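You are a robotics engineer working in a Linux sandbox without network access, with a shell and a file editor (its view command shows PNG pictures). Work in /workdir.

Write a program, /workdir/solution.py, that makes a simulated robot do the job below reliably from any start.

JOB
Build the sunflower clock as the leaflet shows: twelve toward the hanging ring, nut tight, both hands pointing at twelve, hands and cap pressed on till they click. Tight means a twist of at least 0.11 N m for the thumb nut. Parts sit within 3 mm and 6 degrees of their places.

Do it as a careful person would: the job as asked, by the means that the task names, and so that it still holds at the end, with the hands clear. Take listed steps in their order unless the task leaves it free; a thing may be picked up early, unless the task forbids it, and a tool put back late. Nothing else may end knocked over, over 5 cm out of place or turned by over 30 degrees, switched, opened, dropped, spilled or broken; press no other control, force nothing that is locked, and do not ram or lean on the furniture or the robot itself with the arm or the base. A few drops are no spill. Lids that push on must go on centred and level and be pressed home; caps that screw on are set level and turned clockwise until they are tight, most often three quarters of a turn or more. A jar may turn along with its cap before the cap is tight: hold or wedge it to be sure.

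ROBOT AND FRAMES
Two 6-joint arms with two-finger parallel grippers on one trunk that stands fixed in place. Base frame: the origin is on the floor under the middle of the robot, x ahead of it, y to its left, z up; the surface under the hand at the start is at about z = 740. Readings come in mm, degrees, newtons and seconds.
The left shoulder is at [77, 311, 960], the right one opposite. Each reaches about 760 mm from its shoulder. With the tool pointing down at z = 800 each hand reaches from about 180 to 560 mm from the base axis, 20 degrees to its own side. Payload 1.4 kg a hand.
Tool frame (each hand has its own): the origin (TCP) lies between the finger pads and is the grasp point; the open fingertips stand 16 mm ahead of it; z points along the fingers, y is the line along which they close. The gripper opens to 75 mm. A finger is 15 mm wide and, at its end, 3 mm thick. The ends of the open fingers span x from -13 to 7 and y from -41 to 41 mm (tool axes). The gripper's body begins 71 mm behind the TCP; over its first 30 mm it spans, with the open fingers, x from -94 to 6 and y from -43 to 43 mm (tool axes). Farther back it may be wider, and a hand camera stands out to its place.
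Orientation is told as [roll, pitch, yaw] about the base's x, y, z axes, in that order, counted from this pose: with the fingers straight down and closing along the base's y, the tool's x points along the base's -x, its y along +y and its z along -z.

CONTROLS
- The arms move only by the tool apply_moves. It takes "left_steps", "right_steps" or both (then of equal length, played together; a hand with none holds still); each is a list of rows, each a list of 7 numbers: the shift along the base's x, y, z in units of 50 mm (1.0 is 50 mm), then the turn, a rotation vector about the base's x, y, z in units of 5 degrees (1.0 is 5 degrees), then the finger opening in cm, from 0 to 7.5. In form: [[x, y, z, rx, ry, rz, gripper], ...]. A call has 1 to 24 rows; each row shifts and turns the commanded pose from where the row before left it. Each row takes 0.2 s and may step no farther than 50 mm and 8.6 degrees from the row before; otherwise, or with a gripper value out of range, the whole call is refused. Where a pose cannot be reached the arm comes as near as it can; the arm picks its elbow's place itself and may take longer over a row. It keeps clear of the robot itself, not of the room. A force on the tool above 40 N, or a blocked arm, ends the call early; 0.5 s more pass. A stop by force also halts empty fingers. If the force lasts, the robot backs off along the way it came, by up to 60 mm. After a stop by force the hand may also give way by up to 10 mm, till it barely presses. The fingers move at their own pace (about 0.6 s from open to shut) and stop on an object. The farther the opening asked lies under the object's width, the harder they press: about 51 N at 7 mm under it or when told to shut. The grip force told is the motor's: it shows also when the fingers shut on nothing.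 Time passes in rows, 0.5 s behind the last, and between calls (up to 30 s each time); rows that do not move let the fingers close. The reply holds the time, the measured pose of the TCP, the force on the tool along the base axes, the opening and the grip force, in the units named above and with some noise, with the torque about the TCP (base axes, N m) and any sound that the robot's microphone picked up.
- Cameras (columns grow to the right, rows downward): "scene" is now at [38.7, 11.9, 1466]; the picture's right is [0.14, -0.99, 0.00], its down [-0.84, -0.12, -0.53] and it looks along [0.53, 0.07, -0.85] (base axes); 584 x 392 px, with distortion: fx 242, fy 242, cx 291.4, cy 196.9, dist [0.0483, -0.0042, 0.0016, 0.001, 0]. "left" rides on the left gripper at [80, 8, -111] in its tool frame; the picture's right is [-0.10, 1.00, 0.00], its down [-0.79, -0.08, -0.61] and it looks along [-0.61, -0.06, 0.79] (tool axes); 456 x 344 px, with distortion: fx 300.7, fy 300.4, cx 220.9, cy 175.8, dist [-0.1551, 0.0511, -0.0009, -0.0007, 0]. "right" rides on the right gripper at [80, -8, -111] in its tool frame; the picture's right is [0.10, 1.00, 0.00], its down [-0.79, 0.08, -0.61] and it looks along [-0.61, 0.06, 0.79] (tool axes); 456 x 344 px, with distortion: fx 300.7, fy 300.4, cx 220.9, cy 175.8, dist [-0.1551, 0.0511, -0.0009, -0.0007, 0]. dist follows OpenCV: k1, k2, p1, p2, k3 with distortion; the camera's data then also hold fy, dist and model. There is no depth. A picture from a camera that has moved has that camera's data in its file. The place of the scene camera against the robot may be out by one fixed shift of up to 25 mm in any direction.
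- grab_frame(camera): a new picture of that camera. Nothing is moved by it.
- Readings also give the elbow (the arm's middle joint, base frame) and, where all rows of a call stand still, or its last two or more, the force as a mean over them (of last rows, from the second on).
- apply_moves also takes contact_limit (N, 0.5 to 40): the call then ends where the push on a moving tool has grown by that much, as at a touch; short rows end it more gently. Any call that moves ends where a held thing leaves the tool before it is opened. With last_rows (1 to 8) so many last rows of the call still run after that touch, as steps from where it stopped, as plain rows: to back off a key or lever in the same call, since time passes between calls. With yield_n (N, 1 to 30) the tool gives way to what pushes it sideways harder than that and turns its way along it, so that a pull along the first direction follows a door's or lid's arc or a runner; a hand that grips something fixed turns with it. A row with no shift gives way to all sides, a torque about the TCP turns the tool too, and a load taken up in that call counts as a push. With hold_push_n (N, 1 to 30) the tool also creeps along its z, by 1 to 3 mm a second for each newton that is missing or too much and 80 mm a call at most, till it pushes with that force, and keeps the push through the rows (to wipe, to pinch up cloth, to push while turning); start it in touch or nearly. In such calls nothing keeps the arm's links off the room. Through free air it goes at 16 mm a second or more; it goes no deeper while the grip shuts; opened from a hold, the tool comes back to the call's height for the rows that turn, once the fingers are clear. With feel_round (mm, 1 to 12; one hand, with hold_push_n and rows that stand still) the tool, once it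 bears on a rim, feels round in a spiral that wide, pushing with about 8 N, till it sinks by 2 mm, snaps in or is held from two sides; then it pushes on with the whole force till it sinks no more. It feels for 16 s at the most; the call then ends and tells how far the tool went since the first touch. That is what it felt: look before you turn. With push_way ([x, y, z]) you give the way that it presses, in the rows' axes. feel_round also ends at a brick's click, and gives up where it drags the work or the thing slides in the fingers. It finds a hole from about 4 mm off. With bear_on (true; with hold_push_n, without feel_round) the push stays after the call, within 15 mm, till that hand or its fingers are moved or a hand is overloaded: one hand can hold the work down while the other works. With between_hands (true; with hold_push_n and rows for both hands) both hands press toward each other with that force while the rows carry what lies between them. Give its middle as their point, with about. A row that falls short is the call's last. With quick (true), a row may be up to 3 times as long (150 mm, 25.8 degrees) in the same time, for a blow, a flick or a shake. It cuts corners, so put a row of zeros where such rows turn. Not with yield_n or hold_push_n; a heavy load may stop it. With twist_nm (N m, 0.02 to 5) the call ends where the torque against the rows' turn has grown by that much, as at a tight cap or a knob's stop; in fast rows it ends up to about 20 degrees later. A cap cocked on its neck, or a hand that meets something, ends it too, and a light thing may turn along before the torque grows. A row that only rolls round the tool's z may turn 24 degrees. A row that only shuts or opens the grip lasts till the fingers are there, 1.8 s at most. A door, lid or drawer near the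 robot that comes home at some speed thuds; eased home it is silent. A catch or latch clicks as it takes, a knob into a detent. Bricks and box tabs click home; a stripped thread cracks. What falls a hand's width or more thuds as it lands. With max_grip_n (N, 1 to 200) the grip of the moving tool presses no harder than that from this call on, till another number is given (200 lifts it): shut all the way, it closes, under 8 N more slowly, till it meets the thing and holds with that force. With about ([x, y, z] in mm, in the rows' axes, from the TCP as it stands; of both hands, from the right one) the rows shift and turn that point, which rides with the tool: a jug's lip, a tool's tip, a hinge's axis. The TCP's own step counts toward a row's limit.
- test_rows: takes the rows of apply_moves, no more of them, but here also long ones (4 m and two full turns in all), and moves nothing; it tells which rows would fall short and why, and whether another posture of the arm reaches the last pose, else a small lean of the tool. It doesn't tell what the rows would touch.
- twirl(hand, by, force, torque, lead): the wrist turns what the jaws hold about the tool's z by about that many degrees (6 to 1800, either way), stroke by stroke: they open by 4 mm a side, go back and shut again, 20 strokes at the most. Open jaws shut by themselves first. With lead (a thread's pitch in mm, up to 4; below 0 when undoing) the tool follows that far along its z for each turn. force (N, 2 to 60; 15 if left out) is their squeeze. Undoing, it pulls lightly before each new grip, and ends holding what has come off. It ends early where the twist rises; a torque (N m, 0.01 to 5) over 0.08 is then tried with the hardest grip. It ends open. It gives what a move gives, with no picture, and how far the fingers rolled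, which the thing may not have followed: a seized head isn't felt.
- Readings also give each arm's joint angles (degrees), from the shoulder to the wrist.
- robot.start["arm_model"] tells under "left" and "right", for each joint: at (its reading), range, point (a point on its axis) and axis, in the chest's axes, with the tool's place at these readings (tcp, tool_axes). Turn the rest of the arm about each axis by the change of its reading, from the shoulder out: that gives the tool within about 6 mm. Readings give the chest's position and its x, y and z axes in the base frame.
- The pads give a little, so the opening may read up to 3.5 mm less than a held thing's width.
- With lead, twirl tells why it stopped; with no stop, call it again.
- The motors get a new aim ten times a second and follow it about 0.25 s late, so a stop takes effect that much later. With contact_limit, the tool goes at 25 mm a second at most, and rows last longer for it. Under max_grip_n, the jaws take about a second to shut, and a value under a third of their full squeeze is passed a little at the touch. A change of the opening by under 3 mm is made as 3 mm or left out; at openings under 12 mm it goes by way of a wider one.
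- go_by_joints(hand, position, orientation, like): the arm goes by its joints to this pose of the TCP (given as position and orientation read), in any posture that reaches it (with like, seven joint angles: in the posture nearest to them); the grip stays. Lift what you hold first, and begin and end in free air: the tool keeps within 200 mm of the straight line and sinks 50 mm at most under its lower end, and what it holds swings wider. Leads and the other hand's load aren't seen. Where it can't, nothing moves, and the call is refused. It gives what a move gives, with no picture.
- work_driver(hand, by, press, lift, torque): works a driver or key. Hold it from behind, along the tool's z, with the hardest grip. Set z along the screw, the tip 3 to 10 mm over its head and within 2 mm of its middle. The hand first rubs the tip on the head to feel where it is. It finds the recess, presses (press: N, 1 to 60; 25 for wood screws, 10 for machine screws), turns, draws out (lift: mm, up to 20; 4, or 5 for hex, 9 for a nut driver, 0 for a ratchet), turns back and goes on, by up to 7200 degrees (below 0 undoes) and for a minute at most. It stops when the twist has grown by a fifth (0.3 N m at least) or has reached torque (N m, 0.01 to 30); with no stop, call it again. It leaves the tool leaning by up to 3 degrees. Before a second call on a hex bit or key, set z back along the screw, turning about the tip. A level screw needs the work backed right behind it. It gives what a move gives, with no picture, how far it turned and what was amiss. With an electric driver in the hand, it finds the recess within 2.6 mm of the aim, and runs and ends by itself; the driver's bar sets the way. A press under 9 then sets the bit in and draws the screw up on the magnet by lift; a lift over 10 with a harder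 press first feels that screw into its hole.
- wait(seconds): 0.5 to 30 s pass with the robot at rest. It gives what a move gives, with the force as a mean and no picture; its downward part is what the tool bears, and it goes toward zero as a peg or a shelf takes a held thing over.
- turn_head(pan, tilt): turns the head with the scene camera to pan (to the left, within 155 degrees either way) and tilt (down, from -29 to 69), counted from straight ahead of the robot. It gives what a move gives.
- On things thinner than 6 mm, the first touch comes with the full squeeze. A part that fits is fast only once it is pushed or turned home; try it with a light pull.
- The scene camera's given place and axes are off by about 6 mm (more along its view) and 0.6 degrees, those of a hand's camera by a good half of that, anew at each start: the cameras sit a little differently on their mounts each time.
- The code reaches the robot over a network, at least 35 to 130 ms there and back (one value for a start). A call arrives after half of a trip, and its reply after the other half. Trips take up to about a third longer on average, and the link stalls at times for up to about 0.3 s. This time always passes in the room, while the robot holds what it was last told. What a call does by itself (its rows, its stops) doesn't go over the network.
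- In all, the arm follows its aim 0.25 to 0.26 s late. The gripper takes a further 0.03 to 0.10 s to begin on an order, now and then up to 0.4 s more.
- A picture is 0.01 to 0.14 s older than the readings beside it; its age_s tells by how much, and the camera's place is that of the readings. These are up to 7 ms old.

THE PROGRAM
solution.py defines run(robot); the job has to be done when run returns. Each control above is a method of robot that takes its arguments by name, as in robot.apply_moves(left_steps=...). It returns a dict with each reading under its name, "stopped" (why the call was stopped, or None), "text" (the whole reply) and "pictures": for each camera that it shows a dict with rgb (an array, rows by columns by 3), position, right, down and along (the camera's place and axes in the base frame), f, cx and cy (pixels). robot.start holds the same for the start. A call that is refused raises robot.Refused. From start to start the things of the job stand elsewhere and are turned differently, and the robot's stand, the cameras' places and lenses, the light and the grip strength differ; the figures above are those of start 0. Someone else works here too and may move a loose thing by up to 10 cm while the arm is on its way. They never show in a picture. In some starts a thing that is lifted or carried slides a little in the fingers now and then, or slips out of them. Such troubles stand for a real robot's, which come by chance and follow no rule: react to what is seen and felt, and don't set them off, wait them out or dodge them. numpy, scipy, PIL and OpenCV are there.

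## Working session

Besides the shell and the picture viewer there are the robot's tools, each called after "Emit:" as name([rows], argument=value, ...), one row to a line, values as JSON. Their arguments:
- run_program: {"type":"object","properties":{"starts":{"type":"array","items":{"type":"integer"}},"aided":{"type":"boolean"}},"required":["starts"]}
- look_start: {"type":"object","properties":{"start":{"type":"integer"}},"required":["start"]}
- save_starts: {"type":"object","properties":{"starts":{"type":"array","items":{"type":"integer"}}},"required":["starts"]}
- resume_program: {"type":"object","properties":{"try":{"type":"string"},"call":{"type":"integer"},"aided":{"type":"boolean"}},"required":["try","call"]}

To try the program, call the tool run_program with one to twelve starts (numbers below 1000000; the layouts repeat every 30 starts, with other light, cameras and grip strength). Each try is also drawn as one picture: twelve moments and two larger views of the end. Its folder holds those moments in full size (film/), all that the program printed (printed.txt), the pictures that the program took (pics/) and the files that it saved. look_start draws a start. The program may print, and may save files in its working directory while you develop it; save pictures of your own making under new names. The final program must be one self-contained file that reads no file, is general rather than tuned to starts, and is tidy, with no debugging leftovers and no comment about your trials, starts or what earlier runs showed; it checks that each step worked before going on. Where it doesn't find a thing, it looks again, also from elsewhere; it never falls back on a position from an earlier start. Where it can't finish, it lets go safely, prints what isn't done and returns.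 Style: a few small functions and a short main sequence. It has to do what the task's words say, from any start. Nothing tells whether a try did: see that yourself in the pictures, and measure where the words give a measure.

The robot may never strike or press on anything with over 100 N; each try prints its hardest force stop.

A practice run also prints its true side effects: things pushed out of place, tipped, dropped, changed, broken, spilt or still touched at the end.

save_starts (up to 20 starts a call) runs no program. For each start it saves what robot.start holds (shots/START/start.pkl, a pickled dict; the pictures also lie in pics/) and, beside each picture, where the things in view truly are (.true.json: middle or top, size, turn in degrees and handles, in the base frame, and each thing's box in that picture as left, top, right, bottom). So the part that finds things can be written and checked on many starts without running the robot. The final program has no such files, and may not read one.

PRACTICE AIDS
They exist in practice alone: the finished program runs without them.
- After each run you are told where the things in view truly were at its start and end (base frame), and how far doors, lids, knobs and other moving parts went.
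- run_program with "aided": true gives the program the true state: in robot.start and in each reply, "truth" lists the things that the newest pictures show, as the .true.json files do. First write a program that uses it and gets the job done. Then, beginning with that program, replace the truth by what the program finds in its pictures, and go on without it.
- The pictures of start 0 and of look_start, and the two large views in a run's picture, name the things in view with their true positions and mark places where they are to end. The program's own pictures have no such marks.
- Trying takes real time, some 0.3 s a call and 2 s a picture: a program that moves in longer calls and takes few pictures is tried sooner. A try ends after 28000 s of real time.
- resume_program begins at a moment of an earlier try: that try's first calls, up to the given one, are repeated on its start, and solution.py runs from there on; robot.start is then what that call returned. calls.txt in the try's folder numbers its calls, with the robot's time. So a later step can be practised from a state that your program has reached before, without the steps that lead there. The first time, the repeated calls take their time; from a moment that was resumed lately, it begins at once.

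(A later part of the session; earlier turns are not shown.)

```bash
cd /workdir && cat src/c_vision.py src/d_arm.py
```

```text
# ---------------------------------------------------------------- seeing

def ramp(value, zero, one):
    return np.clip((value - zero) / (one - zero), 0, 1)


TINTS = {  # how much a hue, saturation and brightness look like each colour, from 0 to 1
    "yellow": lambda h, s, v: ramp(s * h, 8, 38) * (0.4 + 0.6 * ramp(h, 34, 42)) * ramp(h, 88, 70) * ramp(v, 0.1, 0.35),
    "green": lambda h, s, v: ramp(h, 50, 90) * ramp(h, 180, 150) * ramp(s, 0.1, 0.28),
    "orange": lambda h, s, v: ramp(h, 70, 48) * ramp(h, 10, 22) * ramp(s, 0.15, 0.85),
    "brass": lambda h, s, v: ramp(h, 70, 52) * ramp(h, 28, 38) * ramp(s, 0.3, 0.75) * ramp(v, 1.3, 0.5),
    "brown": lambda h, s, v: ramp(h, 44, 28) * ramp(h, -25, -5) * ramp(s, 0.08, 0.3) * ramp(v, 0.8, 0.45),
    "red": lambda h, s, v: ramp(abs(h), 20, 6) * ramp(s, 0.25, 0.65),
    "white": lambda h, s, v: ramp(v, 0.3, 1.0) * ramp(s, 0.45, 0.2),
    "grey": lambda h, s, v: ramp(s, 0.32, 0.2) * ramp(v, 0.15, 0.22) * ramp(v, 0.66, 0.56),
    "dark": lambda h, s, v: ramp(v, 0.6, 0.15) * ramp(s, 0.8, 0.3),
    "hole": lambda h, s, v: 1 - v ** 0.4,
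}


def tint(rgb, colour):
    h, s, v = np.moveaxis(cv2.cvtColor(np.float32(rgb), cv2.COLOR_RGB2HSV), -1, 0)
    return TINTS[colour](wrap(h - 90) + 90, s, v)


def white_balance(picture):
    rgb = picture["rgb"] / 255
    grey = rgb[(tint(rgb, "grey") > 0.5) & (rgb.max(2) > 0.3)]
    return np.median(grey[:, 1:2] / grey, axis=0) if len(grey) > 500 else np.ones(3)


def camera_pose(picture):
    pose = frame(picture["position"])
    pose[:3, :3] = Rotation.from_matrix(np.c_[picture["right"], picture["down"], picture["along"]]).as_matrix()
    return pose


class View:
    """A picture, the pose it was taken from, and the (shape, pose) pairs known to stand in it."""

    def __init__(self, picture, gains, pose, things=()):
        rgb = np.float32(picture["rgb"]) / 255
        self.rgb = np.float32(np.clip(rgb * (gains + (1 - gains) * ramp(rgb, 0.9, 1)), 0, 1))
        self.focal = np.array([picture["f"], picture.get("fy", picture["f"])])
        self.centre = np.array([picture["cx"], picture["cy"]])
        self.distortion = picture.get("dist", np.zeros(5))
        self.pose, self.things = pose, list(things)

    @property
    def eye(self):
        return self.pose[:3, 3]

    def project(self, points):
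        local = carry(inv(self.pose), points)
        x, y = np.moveaxis(np.clip(local[..., :2] / np.maximum(local[..., 2:], 1e-3), -3, 3), -1, 0)
        k1, k2, p1, p2, k3 = self.distortion
        rr = np.minimum(x * x + y * y, 3)
        scale = 1 + rr * (k1 + rr * (k2 + rr * k3))
        return np.stack([x * scale + 2 * p1 * x * y + p2 * (rr + 2 * x * x),
                         y * scale + 2 * p2 * x * y + p1 * (rr + 2 * y * y)], -1) * self.focal + self.centre

    def sample(self, pixels):
        return cv2.remap(self.rgb, np.float32(pixels), None, cv2.INTER_CUBIC,
                         borderMode=cv2.BORDER_REPLICATE).clip(0, 1)

    def covers(self, pixels):
        return np.all((pixels > 4) & (pixels < np.array(self.rgb.shape[1::-1]) - 5), axis=-1)

    def cast(self, points, extra=()):
        """Along the rays through the points: how far behind each the first thing lies, and its colour."""
        rays = points - self.eye
        ways = unit(rays)
        depth, colour = np.full(len(rays), np.inf), np.full(len(rays), "", "U8")
        for shape, pose in [*self.things, *extra]:
            eye = carry(inv(pose), self.eye)
            near = np.flatnonzero((ways @ (self.eye - pose[:3, 3])) ** 2 > eye @ eye - shape.radius ** 2)
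            distance, hit = shape.cast(eye, ways[near] @ pose[:3, :3])
            first = distance < depth[near]
            depth[near[first]], colour[near[first]] = distance[first], hit[first]
        return depth - norm(rays, axis=1), colour

    def look_up(self, points, room=-8):
        """The colours at a 2-D array of points, and which of them are in view with some room behind them."""
        pixels = self.project(points)
        free = self.cast(points.reshape(-1, 3))[0].reshape(points.shape[:2]) > room
        return self.sample(pixels), self.covers(pixels) & free


def outline(view, shape, pose):
    """The marks on a shape's visible outline, with their colours and outward normals in the picture."""
    points = carry(pose, shape.marks[:, :3])
    way, one, other = (shape.marks[:, i:i + 3] @ pose[:3, :3].T for i in (3, 6, 9))
    rays = points - view.eye
    index = np.flatnonzero(((one * rays).sum(1) * (other * rays).sum(1) < 0) & view.covers(view.project(points)))
    points, rays, way = points[index], rays[index], way[index]
    out = unit(np.cross(rays, way))
    out *= (np.sign((out * (one + other)[index]).sum(1)) * (rays @ view.pose[:3, 2]) / view.focal[0])[:, None]
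    colours = shape.colours[shape.marks[index, 12].astype(int)]
    keep = np.isin(colours, [*TINTS, "metal"])
    for offset, allowance in ((-2.5, 10), (-1, 4), (1, 10), (3, 10)):
        behind, seen = view.cast(points + offset * out, [(shape, pose)])
        keep &= ((seen == colours) == (offset < 0)) & (behind > -allowance - 3 * norm(offset * out, axis=1))
    pixels = view.project(points)
    normals = unit(view.project(points + 0.1 * way) - pixels)[:, ::-1] * [1, -1]
    normals *= np.sign((normals * (view.project(points + out) - pixels)).sum(1))[:, None]
    return shape.marks[index[keep], :3], colours[keep], pixels[keep], normals[keep]


def find_edges(view, colours, pixels, normals, reach):
    """Along each normal: the offset in pixels at which the colour ends, and how sure that is."""
    steps = np.arange(-reach - 3, reach + 3.01, 0.5)
    lines = pixels[:, None] + steps[:, None] * normals[:, None]
    strips = sum(view.sample(lines + k * normals[:, None, ::-1] * [1, -1]) for k in (-1, 0, 1)) / 3
    drop = np.full(strips.shape[:2], 0.12)
    for colour in set(colours) - {"metal"}:
        own = tint(strips[colours == colour], colour)
        drop[colours == colour] = -6.3 * gaussian_filter1d(own, 2.5, axis=1, order=1)
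    slope = norm(gaussian_filter1d(strips, 1.2, axis=1, order=1), axis=2)
    peak = (slope >= np.roll(slope, 1, 1)) & (slope > np.roll(slope, -1, 1)) & (abs(steps) <= reach)
    best = (peak * drop * np.sqrt(slope) * np.exp(-0.5 * (steps / reach) ** 2)).argmax(1).clip(1, len(steps) - 2)
    row = np.arange(len(best))
    before, at, after = (slope[row, best + k] for k in (-1, 0, 1))
    fine = np.clip((before - after) / np.minimum(before - 2 * at + after, -1e-9), -1, 1) / 4
    return steps[best] + fine, ramp(drop[row, best], 0.02, 0.16) * ramp(at, 0.003, 0.012) * peak[row, best]


def edge_terms(view, shape, pose, reach):
    """Per outline mark: how it moves with the pose, how far off it is, and its weight."""
    marks, colours, pixels, normals = outline(view, shape, pose)
    if len(marks) == 0:
        return np.zeros((0, 8))
    slopes = rates(lambda change: (view.project(carry(nudge(pose, change), marks)) * normals).sum(1), np.zeros(6))
    return np.column_stack([slopes, *find_edges(view, colours, pixels, normals, reach)])


def fit(view, shape, guess, slack, reaches=(12, 8, 5, 3, 2, 2), axes=np.eye(4), first_step=np.zeros(3)):
    """The pose near a guess that lays the shape's outline on the picture's edges, and the share that agrees.

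    The slack tells how far the pose may stray along and round some axes that are fixed to the shape.
    """
    stray = rates(lambda change: gap(axes, nudge(np.eye(4), change) @ axes) / slack, np.zeros(6))
    pose, pull = frame(first_step) @ guess, stray.T @ stray
    for reach in reaches:
        terms = edge_terms(view, shape, pose, reach)
        if len(terms) < 12:
            return pose, 0.0
        slopes, offsets, sure = terms[:, :6], terms[:, 6], terms[:, 7]
        change, back = np.zeros(6), gap(pose, guess)
        for scale in np.geomspace(reach, reach / 5, 6):
            weights = sure / (1 + ((offsets - slopes @ change) / scale) ** 2) ** 2
            change = np.linalg.solve(slopes.T @ (slopes * weights[:, None]) + pull,
                                     slopes.T @ (weights * offsets) + pull @ back)
        pose = nudge(pose, change)
    return pose, float(np.mean((sure > 0.2) & (abs(offsets - slopes @ change) < 1)))


def fit_round(view, shape, guess, slack, axes=np.eye(4)):
    """A close fit at the guess or, if that agrees clearly less, the best of some looser fits round it."""
    pose, share = fit(view, shape, guess, slack, (4, 3, 2, 2), axes)
    if share > 0.8:
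        return pose, share
    steps = box((-4, 0, 4), (-4, 0, 4)) @ view.pose[:3, :2].T
    other = max((fit(view, shape, guess, slack, (10, 6, 4, 2, 2), axes, step) for step in steps), key=second)
    return other if other[1] > share + 0.12 else (pose, share)


def stencil(shape, colour, yaw, slant, step):
    """What a shape covers of a plan view, seen at a slant, and a band round that."""
    solids = [carry(frame(yaw=yaw), points) for own, points in shape.solids if own == colour]
    flat = [(points[:, :2] + points[:, 2:] * slant) / step for points in solids]
    band = max(2, round(6 / step))
    half = int(max(abs(points).max() for points in flat)) + band + 2
    inner = np.zeros((2 * half + 1, 2 * half + 1), np.uint8)
    for points in flat:
        cv2.fillConvexPoly(inner, cv2.convexHull(np.int32((points + half) * 16)), 1, shift=4)
    grown = cv2.dilate(inner, cv2.getStructuringElement(cv2.MORPH_ELLIPSE, (2 * band + 1, 2 * band + 1)))
    return np.float32(inner), np.float32(grown - inner)


def search(view, shape, colour, yaws, middle, half, step):
    """Yields (score, pose), best first, where the picture, laid flat, has a patch of that colour and shape."""
    x, y = np.meshgrid(*(np.arange(-reach, reach, step) for reach in half))
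    points = np.stack([x, y, 0 * x], -1) + middle
    rgb, seen = view.look_up(points, 15)
    seen = cv2.erode(np.float32(seen), np.ones((5, 5)))
    wide = np.ones((int(shape.points[:, 1].max() / step) * 2 + 5,) * 2)
    own = cv2.morphologyEx(np.float32(tint(rgb, colour) * seen), cv2.MORPH_TOPHAT, wide)
    ray = middle - view.eye
    scores = []
    for yaw in yaws:
        means = []
        for mask in stencil(shape, colour, yaw, ray[:2] / max(-ray[2], 20), step):
            total, area = (cv2.filter2D(image, -1, mask, borderType=cv2.BORDER_CONSTANT) for image in (own, seen))
            means.append((total / np.maximum(area, 0.5), area / mask.sum()))
        scores.append((means[0][0] - means[1][0]) * ramp(means[0][1], 0.2, 0.8) * ramp(means[1][1], 0.1, 0.5))
    best, turn = np.max(scores, 0), np.argmax(scores, 0)
    while best.max() > 0:
        at = np.unravel_index(best.argmax(), best.shape)
        pose = frame(points[at], yaws[turn[at]])
        yield float(best[at]), pose
        best[norm(carry(inv(pose), points) / (1.3, 0.8, 1), axis=2) < shape.radius] = 0


Sighting = namedtuple("Sighting", "pose score part")


def closer_look(view, part, pose, slack, reaches):
    """Fits a part to a patch of its colour, in each way that it may lie there."""
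    guesses = [(part, pose)] + [(part, pose @ frame((10, 0, 0), 180))] * (part is PETAL)
    if part is CAP:
        guesses += [(CAP_ON_SIDE, pose @ frame(yaw=yaw)) for yaw in range(0, 360, 30)]
    pose, share, part = max(((*fit(view, kind.shape, guess, slack, reaches), kind) for kind, guess in guesses),
                            key=lambda one: one[1] + 0.05 * one[2].upright)
    if part is CAP:
        red = view.sample(view.project(carry(pose, [lathe((radius, 12)) for radius in (1, 2, 3, 4)])))[..., 0]
        part = CAP_ON_TOP if red.min() < 0.35 * np.percentile(red, 75) else CAP  # its hole is dark
    if part is FACE:
        pose, match = toward_twelve(view, pose)
        share *= ramp(match, 0.2, 0.5)
    return Sighting(pose, share, part)


def spot(view, part, middle, half, step, count, resting):
    """The likeliest few sightings of a part; resting(pose) tells the height and slack it has there."""
    found = []
    reaches = np.geomspace(2 + max(6, part.shape.radius / 7) * view.focal[0] / norm(middle - view.eye), 2, 5)
    for score, pose in itertools.islice(search(view, part.shape, part.colour, part.yaws, middle, half, step), count):
        height, slack = resting(pose)
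        ray = pose[:3, 3] - view.eye
        seen = closer_look(view, part, frame(ray * (height - pose[2, 3]) / ray[2]) @ pose, slack, reaches)
        found.append(seen._replace(score=min(2 * score, 1) * seen.score))
    return sorted(found, key=second, reverse=True)


def toward_ring(view, clock):
    """A clock pose, turned so that it points at the hanging ring."""
    circles = np.array([lathe((radius, 0)) + RING for radius in (12, 5, 19)])
    shifted = np.vstack([circles + (x, y, 0) for x in (-2, 0, 2) for y in (-2, 0, 2)])

    def contrast(pose):
        rgb, seen = view.look_up(carry(pose, shifted))
        on, inside, outside = np.moveaxis(rgb[..., 2].reshape(9, 3, -1), 1, 0)
        return np.mean(on - np.maximum(inside, outside), axis=1).max() * seen.mean()

    return max((clock @ frame(yaw=yaw) for yaw in range(0, 360, 45)), key=contrast)


@functools.cache
def dial():
    """Points in rings round the face, and how light its numerals and its pointer make each."""
    drawing, font = np.zeros((700, 700), np.float32), cv2.FONT_HERSHEY_SIMPLEX
    for hour in range(1, 13):
        width, height = cv2.getTextSize(str(hour), font, 2.6, 10)[0]
        x, y = 350 + 258 * np.sin(hour * np.pi / 6), 350 - 258 * np.cos(hour * np.pi / 6)
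        cv2.putText(drawing, str(hour), (int(x - width / 2) + 3, int(y + height / 2) - 4), font, 2.6, 1, 10)
    cv2.fillConvexPoly(drawing, np.array([(350, 145), (325, 190), (375, 190)]), 1)
    points = np.array([lathe((radius, 5.5), sides=720) for radius in range(28, 63)])
    pixels = np.float32(350 - 5 * points[..., 1::-1])
    light = cv2.remap(cv2.GaussianBlur(drawing, (0, 0), 5), pixels, None, cv2.INTER_LINEAR)
    return points, light - light.mean()


def toward_twelve(view, face):
    """A face pose, turned so that it points at the twelve, and how well the numerals match."""
    points, drawn = dial()
    rgb, seen = view.look_up(carry(face, points))
    light = (rgb[..., 2] - rgb[..., 2][seen].sum() / max(seen.sum(), 1)) * seen
    match = np.fft.irfft(np.fft.rfft(light) * np.fft.rfft(drawn).conj()).sum(0)
    return face @ frame(yaw=match.argmax() / 2), match.max() / (norm(light) * norm(drawn) + 1e-9)


# ---------------------------------------------------------------- moving

CRUISE = 885.0  # height of the tool between places
STIFFNESS = np.array([80, 80, 80, 20, 20, 10]) * 1000 * np.radians(1) ** 2  # N mm for one degree squared
FRICTION = np.array([[-0.5, -1.9, -1.1, -1.15, -0.75, -0.7], [0.5, 1.3, 1.1, 1.15, 0.75, 0.7]])
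LIMITS = np.array([140, 110, 170, 85.5, 85, 116])
HOME = np.array([0, 30, 90, 60, 0, 0])


class Arm:
    """An arm whose readings are off by errors, and whose aim has to lead them against friction."""

    def __init__(self, robot, side):
        self.robot, self.side = robot, side
        self.errors, self.leads, self.clicked = np.zeros(9), FRICTION.copy(), False
        self.read(robot.start)
        self.aim, self.opening = self.joints, 75.0
        self.held, self.hold, self.picture = None, None, None
        picture = robot.start["pictures"][side]
        self.gains = white_balance(picture)
        self.mount = self.told_mount = inv(self.pose) @ camera_pose(picture)

    @property
    def pose(self):
        return self.pose_at(self.joints, self.errors)

    @property
    def bears(self):
        """Whether the shoulder leans on something."""
        return (self.aim - self.joints)[1] > 2.3

    @property
    def twist(self):
        """The clockwise twist of the wrist in N m, friction included: the mean of what its motor and its lag tell."""
        return (self.torque - 0.175 * (self.aim - self.joints)[5]) / 2

    def offset(self, errors):
        """The errors are six joint angles and a shift; in the home posture the angles don't move the tool."""
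        return errors[6:] + (tool_pose(self.side, HOME) - tool_pose(self.side, HOME + errors[:6]))[:3, 3]

    def pose_at(self, q, errors):
        """The tool's true pose at some joint readings."""
        return frame(self.offset(errors)) @ tool_pose(self.side, q + errors[:6])

    def joints_at(self, pose):
        """The joint readings that bring the tool truly to a pose, or as near as is safe."""
        pose = tool_pose(self.side, np.clip(joints_for(self.side, pose), -LIMITS, LIMITS))
        return np.clip(joints_for(self.side, frame(-self.offset(self.errors)) @ pose) - self.errors[:6], -LIMITS, LIMITS)

    def read(self, reply):
        s, side = SIDES[self.side], self.side
        a = reply[side + "_joint angles"]
        q = np.array([-s * a[0], a[1], a[3], a[4], s * (a[5] - 90), s * a[6]])
        miss = reply[side + "_position"] - tool_pose(side, q)[:3, 3]
        self.joints = q + np.linalg.pinv(rates(lambda x: tool_pose(side, x)[:3, 3], q)) @ miss
        self.width, self.force, self.angles = reply[side + "_width"], np.array(reply[side + "_wrist_force"]), a
        self.torque = reply[side + "_ft_torque"][2]
        self.listen(reply)

    def listen(self, reply):
        self.clicked |= "snap" in reply["text"] or "click" in reply["text"]
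        return reply

    def play(self, aims, rest=1):
        """Sends the aim through a list of joint vectors, a row each where the step allows."""
        poses, rows = [tool_pose(self.side, q) for q in (self.aim, *aims, *[aims[-1]] * rest)], []
        for a, b in zip(poses, poses[1:]):
            shift, turn = b[:3, 3] - a[:3, 3], a[:3, :3] @ gap(a, b)[3:]
            count = int(max(norm(shift) / 49, norm(turn) / 8.5)) + 1
            rows += [[*(shift / count / 50), *(turn / count / 5), self.opening / 10]] * count
        self.aim, self.picture = aims[-1], None
        for first in range(0, len(rows), 24):
            reply = self.robot.apply_moves(**{self.side + "_steps": np.array(rows[first:first + 24]).tolist()})
            self.read(reply)
            if reply["stopped"] or "now the measured one" in reply["text"]:
                self.aim = self.joints
                raise Missed(f"the {self.side} arm was stopped: {reply['stopped']}")

    def renew_aim(self):
        """Tells the aim outright, since it drifts when it is told by steps."""
        pose = tool_pose(self.side, self.aim)
        turn = Rotation.from_matrix((pose @ FLIP)[:3, :3]).as_euler("xyz", degrees=True)
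        with contextlib.suppress(self.robot.Refused):
            self.read(self.robot.go_by_joints(hand=self.side, position=pose[:3, 3].tolist(),
                                              orientation=turn.tolist(), like=self.angles))

    def follow(self, path, rest=1, learn=True):
        """Takes the joints along a path, and learns how far each one lags."""
        aims, aim, last, run = [], self.aim, self.joints, np.zeros(6)
        for q in path:
            step = np.where(abs(q - last) > np.where((q - last) * run > 0, 0, 0.06), q - last, 0)
            run = np.where(step * run < 0, 0, run) + step
            aim = np.where(step != 0, q + np.where(step > 0, self.leads[1], self.leads[0]), aim)
            last = last + step
            aims.append(aim)
        self.play(aims, rest)
        if learn:
            lag = np.clip(self.aim - self.joints, FRICTION - 0.8, FRICTION + 0.8)
            self.leads += (run * [[-1], [1]] > 1) * (lag - self.leads) / 2

    def edge(self, point, shift, turn=0.0):
        """Shifts a point of the tool a little: sideways and round with the wrist, down with the shoulder."""
        def place(q):
            pose = self.pose_at(q, self.errors)
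            return np.r_[carry(pose, point), wrap(heading(pose) - facing)]

        facing, step, lag = heading(self.pose), np.zeros(6), self.aim - self.joints
        slopes = rates(place, self.joints)
        step[1] = shift[2] * inv(slopes[:3, [1, 3, 4]])[0, 2]
        step[3:] = np.linalg.solve(slopes[[0, 1, 3], 3:], (np.r_[shift, turn] - slopes @ step)[[0, 1, 3]])
        step[5] *= turn != 0
        step[3:5] = np.linalg.solve(slopes[:2, 3:5], shift[:2] - slopes[:2, [1, 5]] @ step[[1, 5]])
        lead = 0.7 * np.where(step > 0, self.leads[1], self.leads[0])
        lag = np.where((abs(step) > 0.04) & ((lead - lag) * step > 0), lead, lag)
        lag[3:] = np.clip(lag, *(1.3 * self.leads))[3:]
        lag[[0, 2]] = 0
        self.play([self.joints + lag + step], rest=1)

    def settle(self, point, place, tolerance=0.8):
        """Edges a point of the tool to a place near it, and no higher than it is."""
        for _ in range(5):
            miss = place - carry(self.pose, point)
            if self.bears or norm(miss[:2]) < tolerance and miss[2] > -2:
                return
            self.edge(point, np.r_[miss[:2], min(miss[2], 0)])

    def touch_down(self):
        """Lowers the fingertips till they bear on something."""
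        for _ in range(5):
            if not self.bears:
                self.edge(TIP, np.array([0, 0, -5]))

    def push(self, force, rest=1):
        """Bears down with a force in newtons, without a sideways part."""
        give = -force * rates(lambda q: tool_pose(self.side, q)[2:3, 3], self.joints)[0] / STIFFNESS
        end = self.joints + give + np.clip(give, *self.leads)
        self.play(np.linspace(self.aim, end, int(abs(end - self.aim).max() / 1.5) + 2)[1:], rest)

    def press(self, force):
        """Bears down by the arm's own control, which can press harder."""
        self.picture = None
        rows = [[0] * 6 + [self.opening / 10]] * 12
        self.read(self.robot.apply_moves(**{self.side + "_steps": rows}, hold_push_n=force, push_way=[0, 0, -1]))
        self.aim = self.joints
        self.renew_aim()

    def above(self, pose, height, point=TIP):
        """A pose from which shoulder and wrist alone lower a point of the tool straight down into another."""
        q, place = self.joints_at(pose), carry(pose, point) + (0, 0, height)
        for _ in range(3):
            slopes = rates(lambda x: carry(self.pose_at(x, self.errors), point), q)[:, [1, 3, 4]]
            q[[1, 3, 4]] += np.linalg.solve(slopes, place - carry(self.pose_at(q, self.errors), point))
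        return self.pose_at(q, self.errors)

    def line(self, start, end, speed):
        """The joints along a straight way, which begins and ends slowly."""
        change, swing = gap(start, end), abs(self.joints_at(end) - self.joints_at(start))[:3].max()
        count = int(max(norm(change[:3]) / speed, norm(change[3:]) / 6, swing * 6 / speed) * 1.5) + 2
        shares = np.sin(np.arange(1, count + 1) / count * np.pi / 2) ** 2
        return [self.joints_at(between(start, end, share)) for share in shares]

    def slide(self, pose, speed=20, **options):
        self.follow(self.line(self.pose, pose, speed), **options)

    def travel(self, pose):
        """Goes up, over at cruising height, and down to a pose."""
        over = [raised(end, max(0, CRUISE - end[2, 3])) for end in (self.pose, pose)]
        start, end = (joints_for(self.side, p) for p in over)
        count = int(max(apart(*over) / 40, abs(end - start).max() / 7)) + 1
        across = [tool_pose(self.side, q) for q in np.linspace(start, end, count + 1)[1:]]
        self.follow(self.line(self.pose, over[0], 40)
                    + [self.joints_at(raised(p, max(0, CRUISE - p[2, 3]))) for p in across]
                    + self.line(over[1], pose, 40), rest=0)
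        self.renew_aim()

    def park(self):
        away = frame((270, 440 * SIDES[self.side], 1010), pitch=-15) @ FLIP
        if apart(self.pose, away) > 25:
            self.travel(away)

    def set_opening(self, opening):
        self.opening = opening
        self.play([self.aim], rest=1)

    def look(self, things=()):
        self.picture = self.picture or self.listen(self.robot.grab_frame(camera=self.side))["pictures"][self.side]
        self.joints = joints_for(self.side, camera_pose(self.picture) @ inv(self.told_mount))
        own = [(fingers(round(self.width)), self.pose), (PALM, self.pose)]
        return View(self.picture, self.gains, self.pose @ self.mount, [*own, *things])

    def find_fingers(self):
        """Finds out how the camera sits, from where it sees the open fingers."""
        view = self.look()
        shape = view.things.pop(0)[0]
        seen, share = fit(view, shape, self.pose, (5, 5, 5, 0.3, 0.3, 0.3), (20, 12, 8, 5, 3, 2, 2))
        if share > 0.4:
            self.mount = inv(seen) @ view.pose
```

```bash
cd /workdir && cat src/e_bench.py
```

```text
# ---------------------------------------------------------------- knowing where things are

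LOOSE = FACE, PETAL, HOUR, MINUTE, CAP, NUT
ASKEW = 40, 40, 30, 8, 8, 10  # how far a thing may seem out of place before an arm's errors are known


class Thing:
    def __init__(self, part, pose):
        self.part, self.pose = part, pose


class Relief:
    """The heights of what stands on the table, each widened a little, or much."""

    def __init__(self, things):
        heights = np.full((900, 500), TABLE, np.float32)
        solids = [carry(pose, points) for shape, pose in things for _, points in shape.solids]
        for points in sorted(solids, key=lambda points: points[:, 2].max()):
            cv2.fillConvexPoly(heights, cv2.convexHull(np.int32(points[:, :2] / 2 + (0.5, 450.5))), points[:, 2].max())
        self.maps = {wide: cv2.dilate(heights, np.ones((wide + 1,) * 2)) for wide in (2, 12)}

    def under(self, points, wide=2):
        x, y = np.clip(points[:, :2] / 2 + (0.5, 450.5), 0, (499, 899)).astype(int).T
        return self.maps[wide][y, x]

    def resting(self, part, pose):
        """The height at which a part would lie at a place, and how far its pose may differ from that."""
        rim = carry(pose, part.shape.marks[::4, :3])
        heights = self.under(np.vstack([rim + shift for shift in box((-4, 4), (-4, 4), [0])]))
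        low, high = np.percentile(np.where(heights > CRUISE, TABLE, heights), (0, 95))
        if part is BACK:
            return STAR, (5, 5, 2, 0.5, 0.5, 10)
        return (low + high) / 2, (5, 5, 3, 0.7, 0.7, 10) if high - low < 1 else (5, 5, 5, 8, 8, 10)


class Bench:
    """The arms, and what is known of the things on the table."""

    def __init__(self, robot):
        self.robot, self.arms = robot, [Arm(robot, side) for side in SIDES]
        self.tray, self.clock = None, Thing(BACK, None)
        self.loose, self.mounted = [], []  # mounted things have their poses in the clock's axes
        self.gone = []  # things that were not where they seemed to be
        self.scene_shift, self.state = np.zeros(3), None
        self.doubt = np.diag(np.square([0.4, 0.7, 0.7, 4, 2.5, 2.5, 3, 3, 4] * 2 + [30] * 3))  # see learn_errors

    def things(self, but=None):
        """The (shape, pose) pairs of the parts."""
        held = {arm.held: arm.pose @ arm.hold for arm in self.arms if arm.held}
        parts = [(thing, held.get(thing, thing.pose)) for thing in (self.clock, *self.loose)]
        parts += [(thing, self.clock.pose @ thing.pose) for thing in self.mounted]
        return [(thing.part.shape, pose) for thing, pose in parts if thing is not but]

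    def relief(self, but=None):
        return Relief([(TRAY, self.tray), (ROUND_TRAY, self.tray), (STAND, np.eye(4)), *self.things(but)])

    def missing(self, part):
        return (8 if part is PETAL else 1) - sum(thing.part.name == part.name for thing in self.loose + self.mounted)

    def find(self, part):
        """The loose things of a kind."""
        for _ in range(2):
            if found := [thing for thing in self.loose if thing.part.name == part.name]:
                return found
            self.gather()
        raise Missed(f"the {part.name} was not found")

    def give_up(self, thing, why):
        """Forgets a thing, so that it will be searched for anew."""
        if thing in self.loose:
            self.loose.remove(thing)
            self.gone.append(thing)
        raise Missed(f"the {thing.part.name} {why}")

    def is_on(self, part):
        return sum(thing.part is part for thing in self.mounted) == (8 if part is PETAL else 1)

    @property
    def work_spot(self):
        """A place on the board that both hands reach well."""
        return np.array([self.tray[0, 3] - 108, 10, STAR])

    def nearest_arm(self, thing):
        return min(self.arms, key=lambda arm: norm(thing.pose[:3, 3] - shoulder(arm.side)))

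    def use(self, arm):
        for other in self.arms:
            if other is not arm:
                other.park()

    def spot_clock(self, view, middle, half, step, slack):
        """Searches a picture for the clock, by its face once that is on, else by its hub."""
        part, seat = (FACE, FACE_SEAT) if self.is_on(FACE) else (BACK, np.eye(4))
        height = STAR + seat[2, 3]
        found = spot(view, part, np.r_[middle[:2], height], half, step, 1, lambda _: (height, slack))
        if not found:
            raise Missed("the clock was not seen")
        return found[0].pose @ inv(seat), found[0].score

    def overview(self):
        """A picture of the whole table, and the middle and half the size of what is to be searched in it."""
        self.use(None)
        picture = self.robot.grab_frame(camera="scene")["pictures"]["scene"]
        view = View(picture, white_balance(picture), frame(self.scene_shift) @ camera_pose(picture))
        _, guess = next(search(view, TRAY, "grey", range(-12, 13, 3), np.array([550, 50, BOARD]), (330, 700), 8))
        tray, share = fit(view, TRAY, guess, (40, 40, 15, 0.2, 0.2, 1), (20, 12, 8, 5, 3, 2, 2))
        if share < 0.35:
            raise Missed("the board was not seen")
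        self.tray = level(tray, BOARD)
        view.pose = self.tray @ inv(tray) @ view.pose
        return view, carry(self.tray, (-65, 0, 0)), (320, 570), 2.5

    def clock_from_above(self):
        view, *field = self.overview()
        clock, score = self.spot_clock(view, *field, (5, 5, 2, 0.1, 0.1, 10))
        if score < 0.3:
            raise Missed("the clock was not seen")
        return clock if self.is_on(FACE) else toward_ring(view, clock)

    def survey(self, view, *field):
        """Searches a picture for the parts whose places aren't known."""
        own = view.things
        for part in filter(self.missing, LOOSE):
            view.things = [*own, (ROUND_TRAY, self.tray), *self.things()]
            for seen in spot(view, part, *field, self.missing(part) + 2, functools.partial(self.relief().resting, part)):
                known = [thing.pose for thing in self.gone + self.loose if thing.part.name == part.name]
                if seen.score > 0.4 and self.missing(part) and all(apart(seen.pose, pose) > 20 for pose in known):
                    self.loose.append(Thing(seen.part, seen.pose))

    def gather(self):
        """Looks for missing parts with the head, and then with the hands from all round."""
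        self.survey(*self.overview())
        for arm, swing in itertools.product(self.arms, (-40, -5, 25)):
            if any(map(self.missing, LOOSE)):
                base = frame(shoulder(arm.side), swing * SIDES[arm.side])
                self.use(arm)
                arm.travel(base @ frame((300, 0, 0), pitch=0) @ FLIP)
                self.survey(arm.look(), carry(base, (470, 0, BOARD - base[2, 3])), (330, 330), 1.8)
        self.gone = []

    def face_clock(self, arm, back, height, turn, pitch):
        """Brings a hand to where its camera sees the clock."""
        place = self.clock.pose[:3, 3]
        self.use(arm)
        arm.opening = 75
        arm.travel(frame((*place[:2], height), bearing(place - shoulder(arm.side)) + turn)
                   @ frame((-back, 0, 0), pitch=pitch) @ FLIP)

    def calibrate(self):
        """Finds the arms' errors from views of the clock, and then the scene camera's."""
        self.robot.turn_head(pan=5, tilt=58)
        self.clock.pose = self.clock_from_above()
        for arm in self.arms:
            arm.find_fingers()
            for stand in ((260, 990, 0, -15), (150, 930, 40, -14), (90, 890, 0, -20), (150, 900, -40, -26)):
                self.face_clock(arm, *stand)
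                self.sight_clock(arm, ASKEW)
                self.learn_errors(arm, moved=False)
        self.scene_shift[:2] += (self.clock.pose - self.clock_from_above())[:2, 3]
        self.clock.pose = self.clock_from_above()
        self.gather()

    def sight_clock(self, arm, slack=(10, 10, 5, 0.7, 0.7, 10)):
        """Looks where the clock is, and searches round that place if it isn't there."""
        view, last = arm.look(), self.clock.pose
        own = view.things

        def match(guess):
            self.clock.pose = guess
            view.things = own + self.things(but=self.clock)
            return fit(view, BACK_SHAPE, guess, slack)

        pose, share = match(last)
        if share < 0.65:
            view.things = own
            found = self.spot_clock(view, last[:3, 3], (250, 250), 2, slack)[0]
            if not self.is_on(FACE):
                found = found @ frame(yaw=45 * round(wrap(heading(last) - heading(found)) / 45))
            guesses = [found] + [swung(last, view.eye, found[:3, 3]) @ frame(yaw=yaw) for yaw in (0, -10, 10)]
            pose, share = max([(pose, share), *map(match, guesses[:4 if slack is ASKEW else 1])], key=second)
        self.clock.pose = pose if share > 0.5 else last
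        if share <= 0.5:
            raise Missed("the clock is not where it was")

    def read_dial(self, arm):
        """The heading of the twelve. The star looks the same every 45 degrees, so the numerals settle the clock's."""
        face, match = toward_twelve(arm.look(self.things()[1:]), self.clock.pose @ FACE_SEAT)
        if match < 0.3:
            raise Missed("the numerals were not seen")
        self.clock.pose = self.clock.pose @ frame(yaw=45 * round(wrap(heading(face) - heading(self.clock.pose)) / 45))
        return wrap(heading(face) - heading(self.clock.pose))

    def learn_errors(self, arm, moved=True):
        """The clock, as just seen, lies level at a known height; a Kalman filter draws the arms' errors from that."""
        seen, own = inv(arm.pose) @ self.clock.pose, np.arange(9) + 9 * self.arms.index(arm)

        def miss(x):
            return gap(frame((x[18], x[19], STAR), x[20]), arm.pose_at(arm.joints, x[own]) @ seen)

        if self.state is None or moved:
            self.state = np.r_[self.arms[0].errors, self.arms[1].errors, self.clock.pose[:2, 3],
                               heading(self.clock.pose)]
        slopes = rates(miss, self.state)
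        for moved in (moved, True):
            doubt = self.doubt + np.diag(np.square([0.05] * 18 + [50.0 * moved] * 3))
            weights = inv(slopes @ doubt @ slopes.T + np.diag(np.square([1.5] * 3 + [0.3] * 3)))
            if miss(self.state) @ weights @ miss(self.state) < 40:
                break
        gain, before = doubt @ slopes.T @ weights, self.state
        for _ in range(3):
            self.state = before - gain @ (miss(self.state) - slopes @ (self.state - before))
        self.doubt = doubt - gain @ slopes @ doubt
        self.arms[0].errors, self.arms[1].errors = self.state[:9], self.state[9:18]
        self.clock.pose = arm.pose @ seen

    def sight_hold(self, arm, slack=(1, 0.5, 1, 0.5, 1, 1)):
        """Looks how the held part sits in the hand, where it may slide and turn between the pads."""
        pose, share = fit_round(arm.look(self.things(but=arm.held)), arm.held.part.shape, arm.pose @ arm.hold, slack,
                                inv(arm.hold) @ frame(TIP - (0, 0, 5)))
        if share < 0.22:
            raise Missed(f"the {arm.held.part.name} is not in the hand")
        arm.hold = inv(arm.pose) @ pose

    def sight(self, arm, thing):
        """Makes sure of a thing's pose from close by."""
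        if thing is self.clock:
            return self.sight_clock(arm)
        pose, share = fit_round(arm.look(self.things(but=thing)), thing.part.shape, thing.pose, (4, 4, 2, 0.7, 0.7, 3))
        if share < 0.5:
            raise Missed(f"the {thing.part.name} is not where it was")
        thing.pose = pose

    def locate(self, arm, thing):
        """Looks closely for a thing round its last place."""
        if thing is self.clock:
            self.sight_clock(arm)
            return self.learn_errors(arm)
        view, part = arm.look(self.things(but=thing)), thing.part if thing.part.upright else CAP
        resting = functools.partial(self.relief(but=thing).resting, part)
        found = spot(view, part, thing.pose[:3, 3], (130, 130), 1.5, 3, resting)
        for reaches in (4, 3, 2, 2), (12, 8, 5, 3, 2):
            found.append(closer_look(view, part, thing.pose, resting(thing.pose)[1], reaches))
        seen = max(found, key=lambda seen: seen.score - apart(seen.pose, thing.pose) / 300)
        if seen.score < 0.5:
            self.give_up(thing, "is not where it was")
        thing.pose, thing.part = seen.pose, seen.part


# ---------------------------------------------------------------- choosing grips

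ROOM = 7  # between an open finger and the part
PITCHES = (-10, 3, -16, -24, -33, -40, 16, 28, 37)
BODY = np.vstack([box(range(-94, 11, 20), range(-48, 49, 16), [-68]), box((58, 80, 102), (-30, -10, 10, 30), (-89, -133)),
                  box((-85, -5), (-40, 40), (-160, -240))])
Plan = namedtuple("Plan", "arm tool target kind")


def grip(part, turn, pitch, along=0):
    """The tool's pose in a part's axes, with the fingertips' lowest edge at the part's hold, or along from it."""
    return frame(part.hold + np.array([along, 0, abs(pitch) * 0.07]), turn, pitch) @ FLIP @ frame(-TIP)


def strain(relief, arm, tool, opening, rise=0):
    """How awkward a tool pose is; infinite if it, or a rise above it, is out of reach or something is in the way."""
    top = raised(tool, rise)
    if norm(tool[:3, 3] - shoulder(arm.side)) > 790 or (margin := joint_margin(q := joints_for(arm.side, top))) < 0:
        return np.inf
    if (margin := min(margin, joint_margin(arm.joints_at(top)))) < 0:
        return np.inf
    tips, body = carry(tool, fingers(opening).marks[::5, :3]), carry(tool, BODY)
    sunk = (relief.under(tips) - tips[:, 2]).max()
    if sunk > 6 or (relief.under(body, 12) - body[:, 2]).max() > -6:
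        return np.inf
    return 10 / (margin + 3) + max(sunk, 0) / 3 + abs(tilt(tool @ FLIP) - 10) / 15 + abs(q[5]) / 300


def holds(relief, part, poses, ways, rise=0):
    """For each (arm, turn, pitch, along) that can hold a part at one of some poses: the least strain, and the pose."""
    best = {}
    for way in ways:
        tool = grip(part, *way[1:])
        costs = [strain(relief, way[0], pose @ tool, part.width + 2 * ROOM, rise) for pose in poses]
        if min(costs, default=np.inf) < np.inf:
            best[way] = min(costs), poses[np.argmin(costs)]
    return best


def alike(part, pose):
    """The poses of a part that can't be told from one pose."""
    return [pose @ frame(yaw=yaw) for yaw in (ALL_ROUND if len(part.turns) == 1 else [0])]


def spare_places(bench, relief, thing):
    """Free, flat places for a thing, clear of the clock's way to the work spot; the nearest come first."""
    radius = thing.part.shape.radius
    way = np.linspace(bench.clock.pose[:2, 3], bench.work_spot[:2], 8)
    disc = lathe(*[(r, 0) for r in np.linspace(3, max(radius + 6, 35), 6)], sides=30)
    places = []
    for place in box(range(250, 600, 15), bench.tray[1, 3] + np.arange(-450, 451, 15), [0]):
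        heights = relief.under(place + disc)
        if np.ptp(heights) < 1 and heights[0] < BOARD + 1 and norm(way - place[:2], axis=1).min() > 155 + radius:
            places.append(place + (0, 0, heights[0]))

    def awkward(place):
        return norm(place - thing.pose[:3, 3]) / 3 + max(60, min(abs(norm(place - shoulder(s)) - 480) for s in SIDES))

    chosen = []
    for place in sorted(places, key=awkward):
        if all(norm(place - other) > 50 for other in chosen):
            chosen.append(place)
    return chosen


def plan(bench, thing, goal, aside=False):
    """How to take a thing to its goal, or else to a place from which it can be taken there."""
    part, relief = thing.part, bench.relief(but=thing)
    ways = list(itertools.product(bench.arms, part.turns, PITCHES if part.upright else (-34, -22, 45)))
    takes = holds(relief, part, alike(part, thing.pose), ways)
    if part is PETAL and not takes:
        takes = holds(relief, part, [thing.pose], [(*way, along) for way in ways for along in (12, -18, -46)])
    if part.upright:
        ways = [way for way in ways if abs(way[2]) < part.lean]
        sets = holds(relief, part, alike(part, goal), ways, part.entries[0][0] + 5)
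    else:
        place = spare_places(bench, relief, thing)[0] + (0, 0, 8)
        sets = holds(relief, part, [frame(place, yaw, -75) @ frame((0, 0, -7)) for yaw in ALL_ROUND], ways)

    def best(first, then):
        return min(((way, first[way][0] + then[way][0]) for way in first if way in then), key=second, default=(None, 50))

    way, target = best(takes, sets)[0], None
    if way and not aside and tilt(thing.pose) < 6:
        target = sets[way][1]
    elif takes and part is not BACK:
        least = np.inf
        for rank, place in enumerate(spare_places(bench, relief, thing)):
            for yaw in range(0, 360, 30) if len(part.turns) > 1 else [0]:
                there = holds(relief, part, alike(part, frame(place, yaw)), {**takes, **sets})
                (one, cost), more = best(takes, there), best(there, sets)[1]
                if one and cost + more + rank / 8 < least:
                    way, target, least = one, there[one][1], cost + more + rank / 8
            if least < 3 + rank:
                break
    if target is None:
        return plan_drag(bench, thing)
    thing.pose = takes[way][1]
    return Plan(way[0], thing.pose @ grip(part, *way[1:]), target, "set" if apart(target, goal) < 1 else "move")


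def shove(shape, tips, way):
    """Yields, for every 20 mm that each of some fingertips goes one way, the pose it has shoved a flat shape into.

    The tips and the way are complex numbers in the shape's axes.
    """
    rim, places, turns = shape.marks[:, :2] @ (1, 1j), 0 * tips, 0 * tips.real
    for length in range(2, 162, 2):
        spins = np.exp(1j * turns)
        own = (tips + length * way - places) / spins
        near = rim[abs(own[:, None] - rim).argmin(1)]
        normal = np.exp(1j * np.angle(near - own))
        push = normal * np.exp(1j * np.clip(np.angle(way / spins / normal), -0.4, 0.4))
        turn = (near.conj() * push).imag / (0.7 * rim.var())
        amount = np.maximum(4 - abs(near - own), 0) / ((push + 1j * turn * near) / normal).real
        places, turns = places + amount * push * spins, turns + amount * turn
        if length % 20 == 0:
            yield length, [frame((z.real, z.imag, 0), np.degrees(angle)) for z, angle in zip(places, turns)]


def lanes(arm, thing, relief):
    """Ways to shove a thing, the best first: the cost, a frame at the thing's rim with x along the way, how far."""
    marks, flat = thing.part.shape.marks[:, :3], level(thing.pose, 0)
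    rim = carry(thing.pose, marks)
    floor = BOARD if np.percentile((rim - marks)[:, 2], 75) > (TABLE + BOARD) / 2 else TABLE
    handle, base = (-20 * (thing.part is PETAL), 0, 0), lathe((25, 0), sides=8)

    def awkward(pose):
        far = norm((carry(pose, handle) - shoulder(arm.side))[:2]) - 470
        return (max(far, 290 - pose[0, 3], 0) + 40 * (relief.under(carry(pose, base)).min() < floor)
                + 30 * (relief.under(carry(pose, marks[::4]), 12).max() > floor))

    found = []
    for yaw in range(0, 360, 15):
        lane, cost = frame((*flat[:2, 3], floor), yaw), 0
        x, y, _ = carry(inv(lane), rim).T
        tips = np.array([x[abs(y - aside) < 5].min() - 5 + 1j * aside for aside in np.arange(y.min(), y.max(), 4)])
        way = np.exp(1j * np.radians(yaw - heading(flat)))
        for length, moves in shove(thing.part.shape, tips * way, way):
            cost += 1 + 4 * max(relief.under(rim + length * lane[:3, 0]).max() - floor, 0)
            ends = np.convolve([awkward(flat @ move) for move in (np.eye(4), *moves, np.eye(4))], [1 / 3] * 3, "valid")
            found += [(cost + end, lane @ frame((tip.real, tip.imag, 0)), length)
                      for end, tip, move in zip(ends, tips, moves) if norm(move[:2, 3]) > 20]
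    return sorted(found, key=itemgetter(0))


def plan_drag(bench, thing):
    """How to shove a thing that can't be gripped to a better place, with the shut fingers' tips behind it."""
    arm, relief = bench.nearest_arm(thing), bench.relief(but=thing)

    @functools.cache
    def poke(turn, *point):
        tools = [frame(point, bearing(point - shoulder(arm.side)), pitch) @ frame(yaw=turn) @ FLIP @ frame(-TIP)
                 for pitch in (37, 25, 0, -15, -25, -33, -40, -46, -51, -55)]
        return min(((tool, strain(relief, arm, tool, 0)) for tool in tools), key=second)

    best, least = None, np.inf
    for (cost, lane, length), room, turn in itertools.product(lanes(arm, thing, relief), (14, 8, 3), (0, 90, -90)):
        own = cost / 12 + 6 / room
        if own < least:
            start, first = poke(turn, *carry(lane, (-room, 0, 0)))
            if own + first < least:
                end, then = poke(turn, *carry(lane, (length, 0, 0)))
                if own + first + then / 4 < least:
                    best, least = Plan(arm, start, end, "drag"), own + first + then / 4
    return best or bench.give_up(thing, "is out of reach")
```

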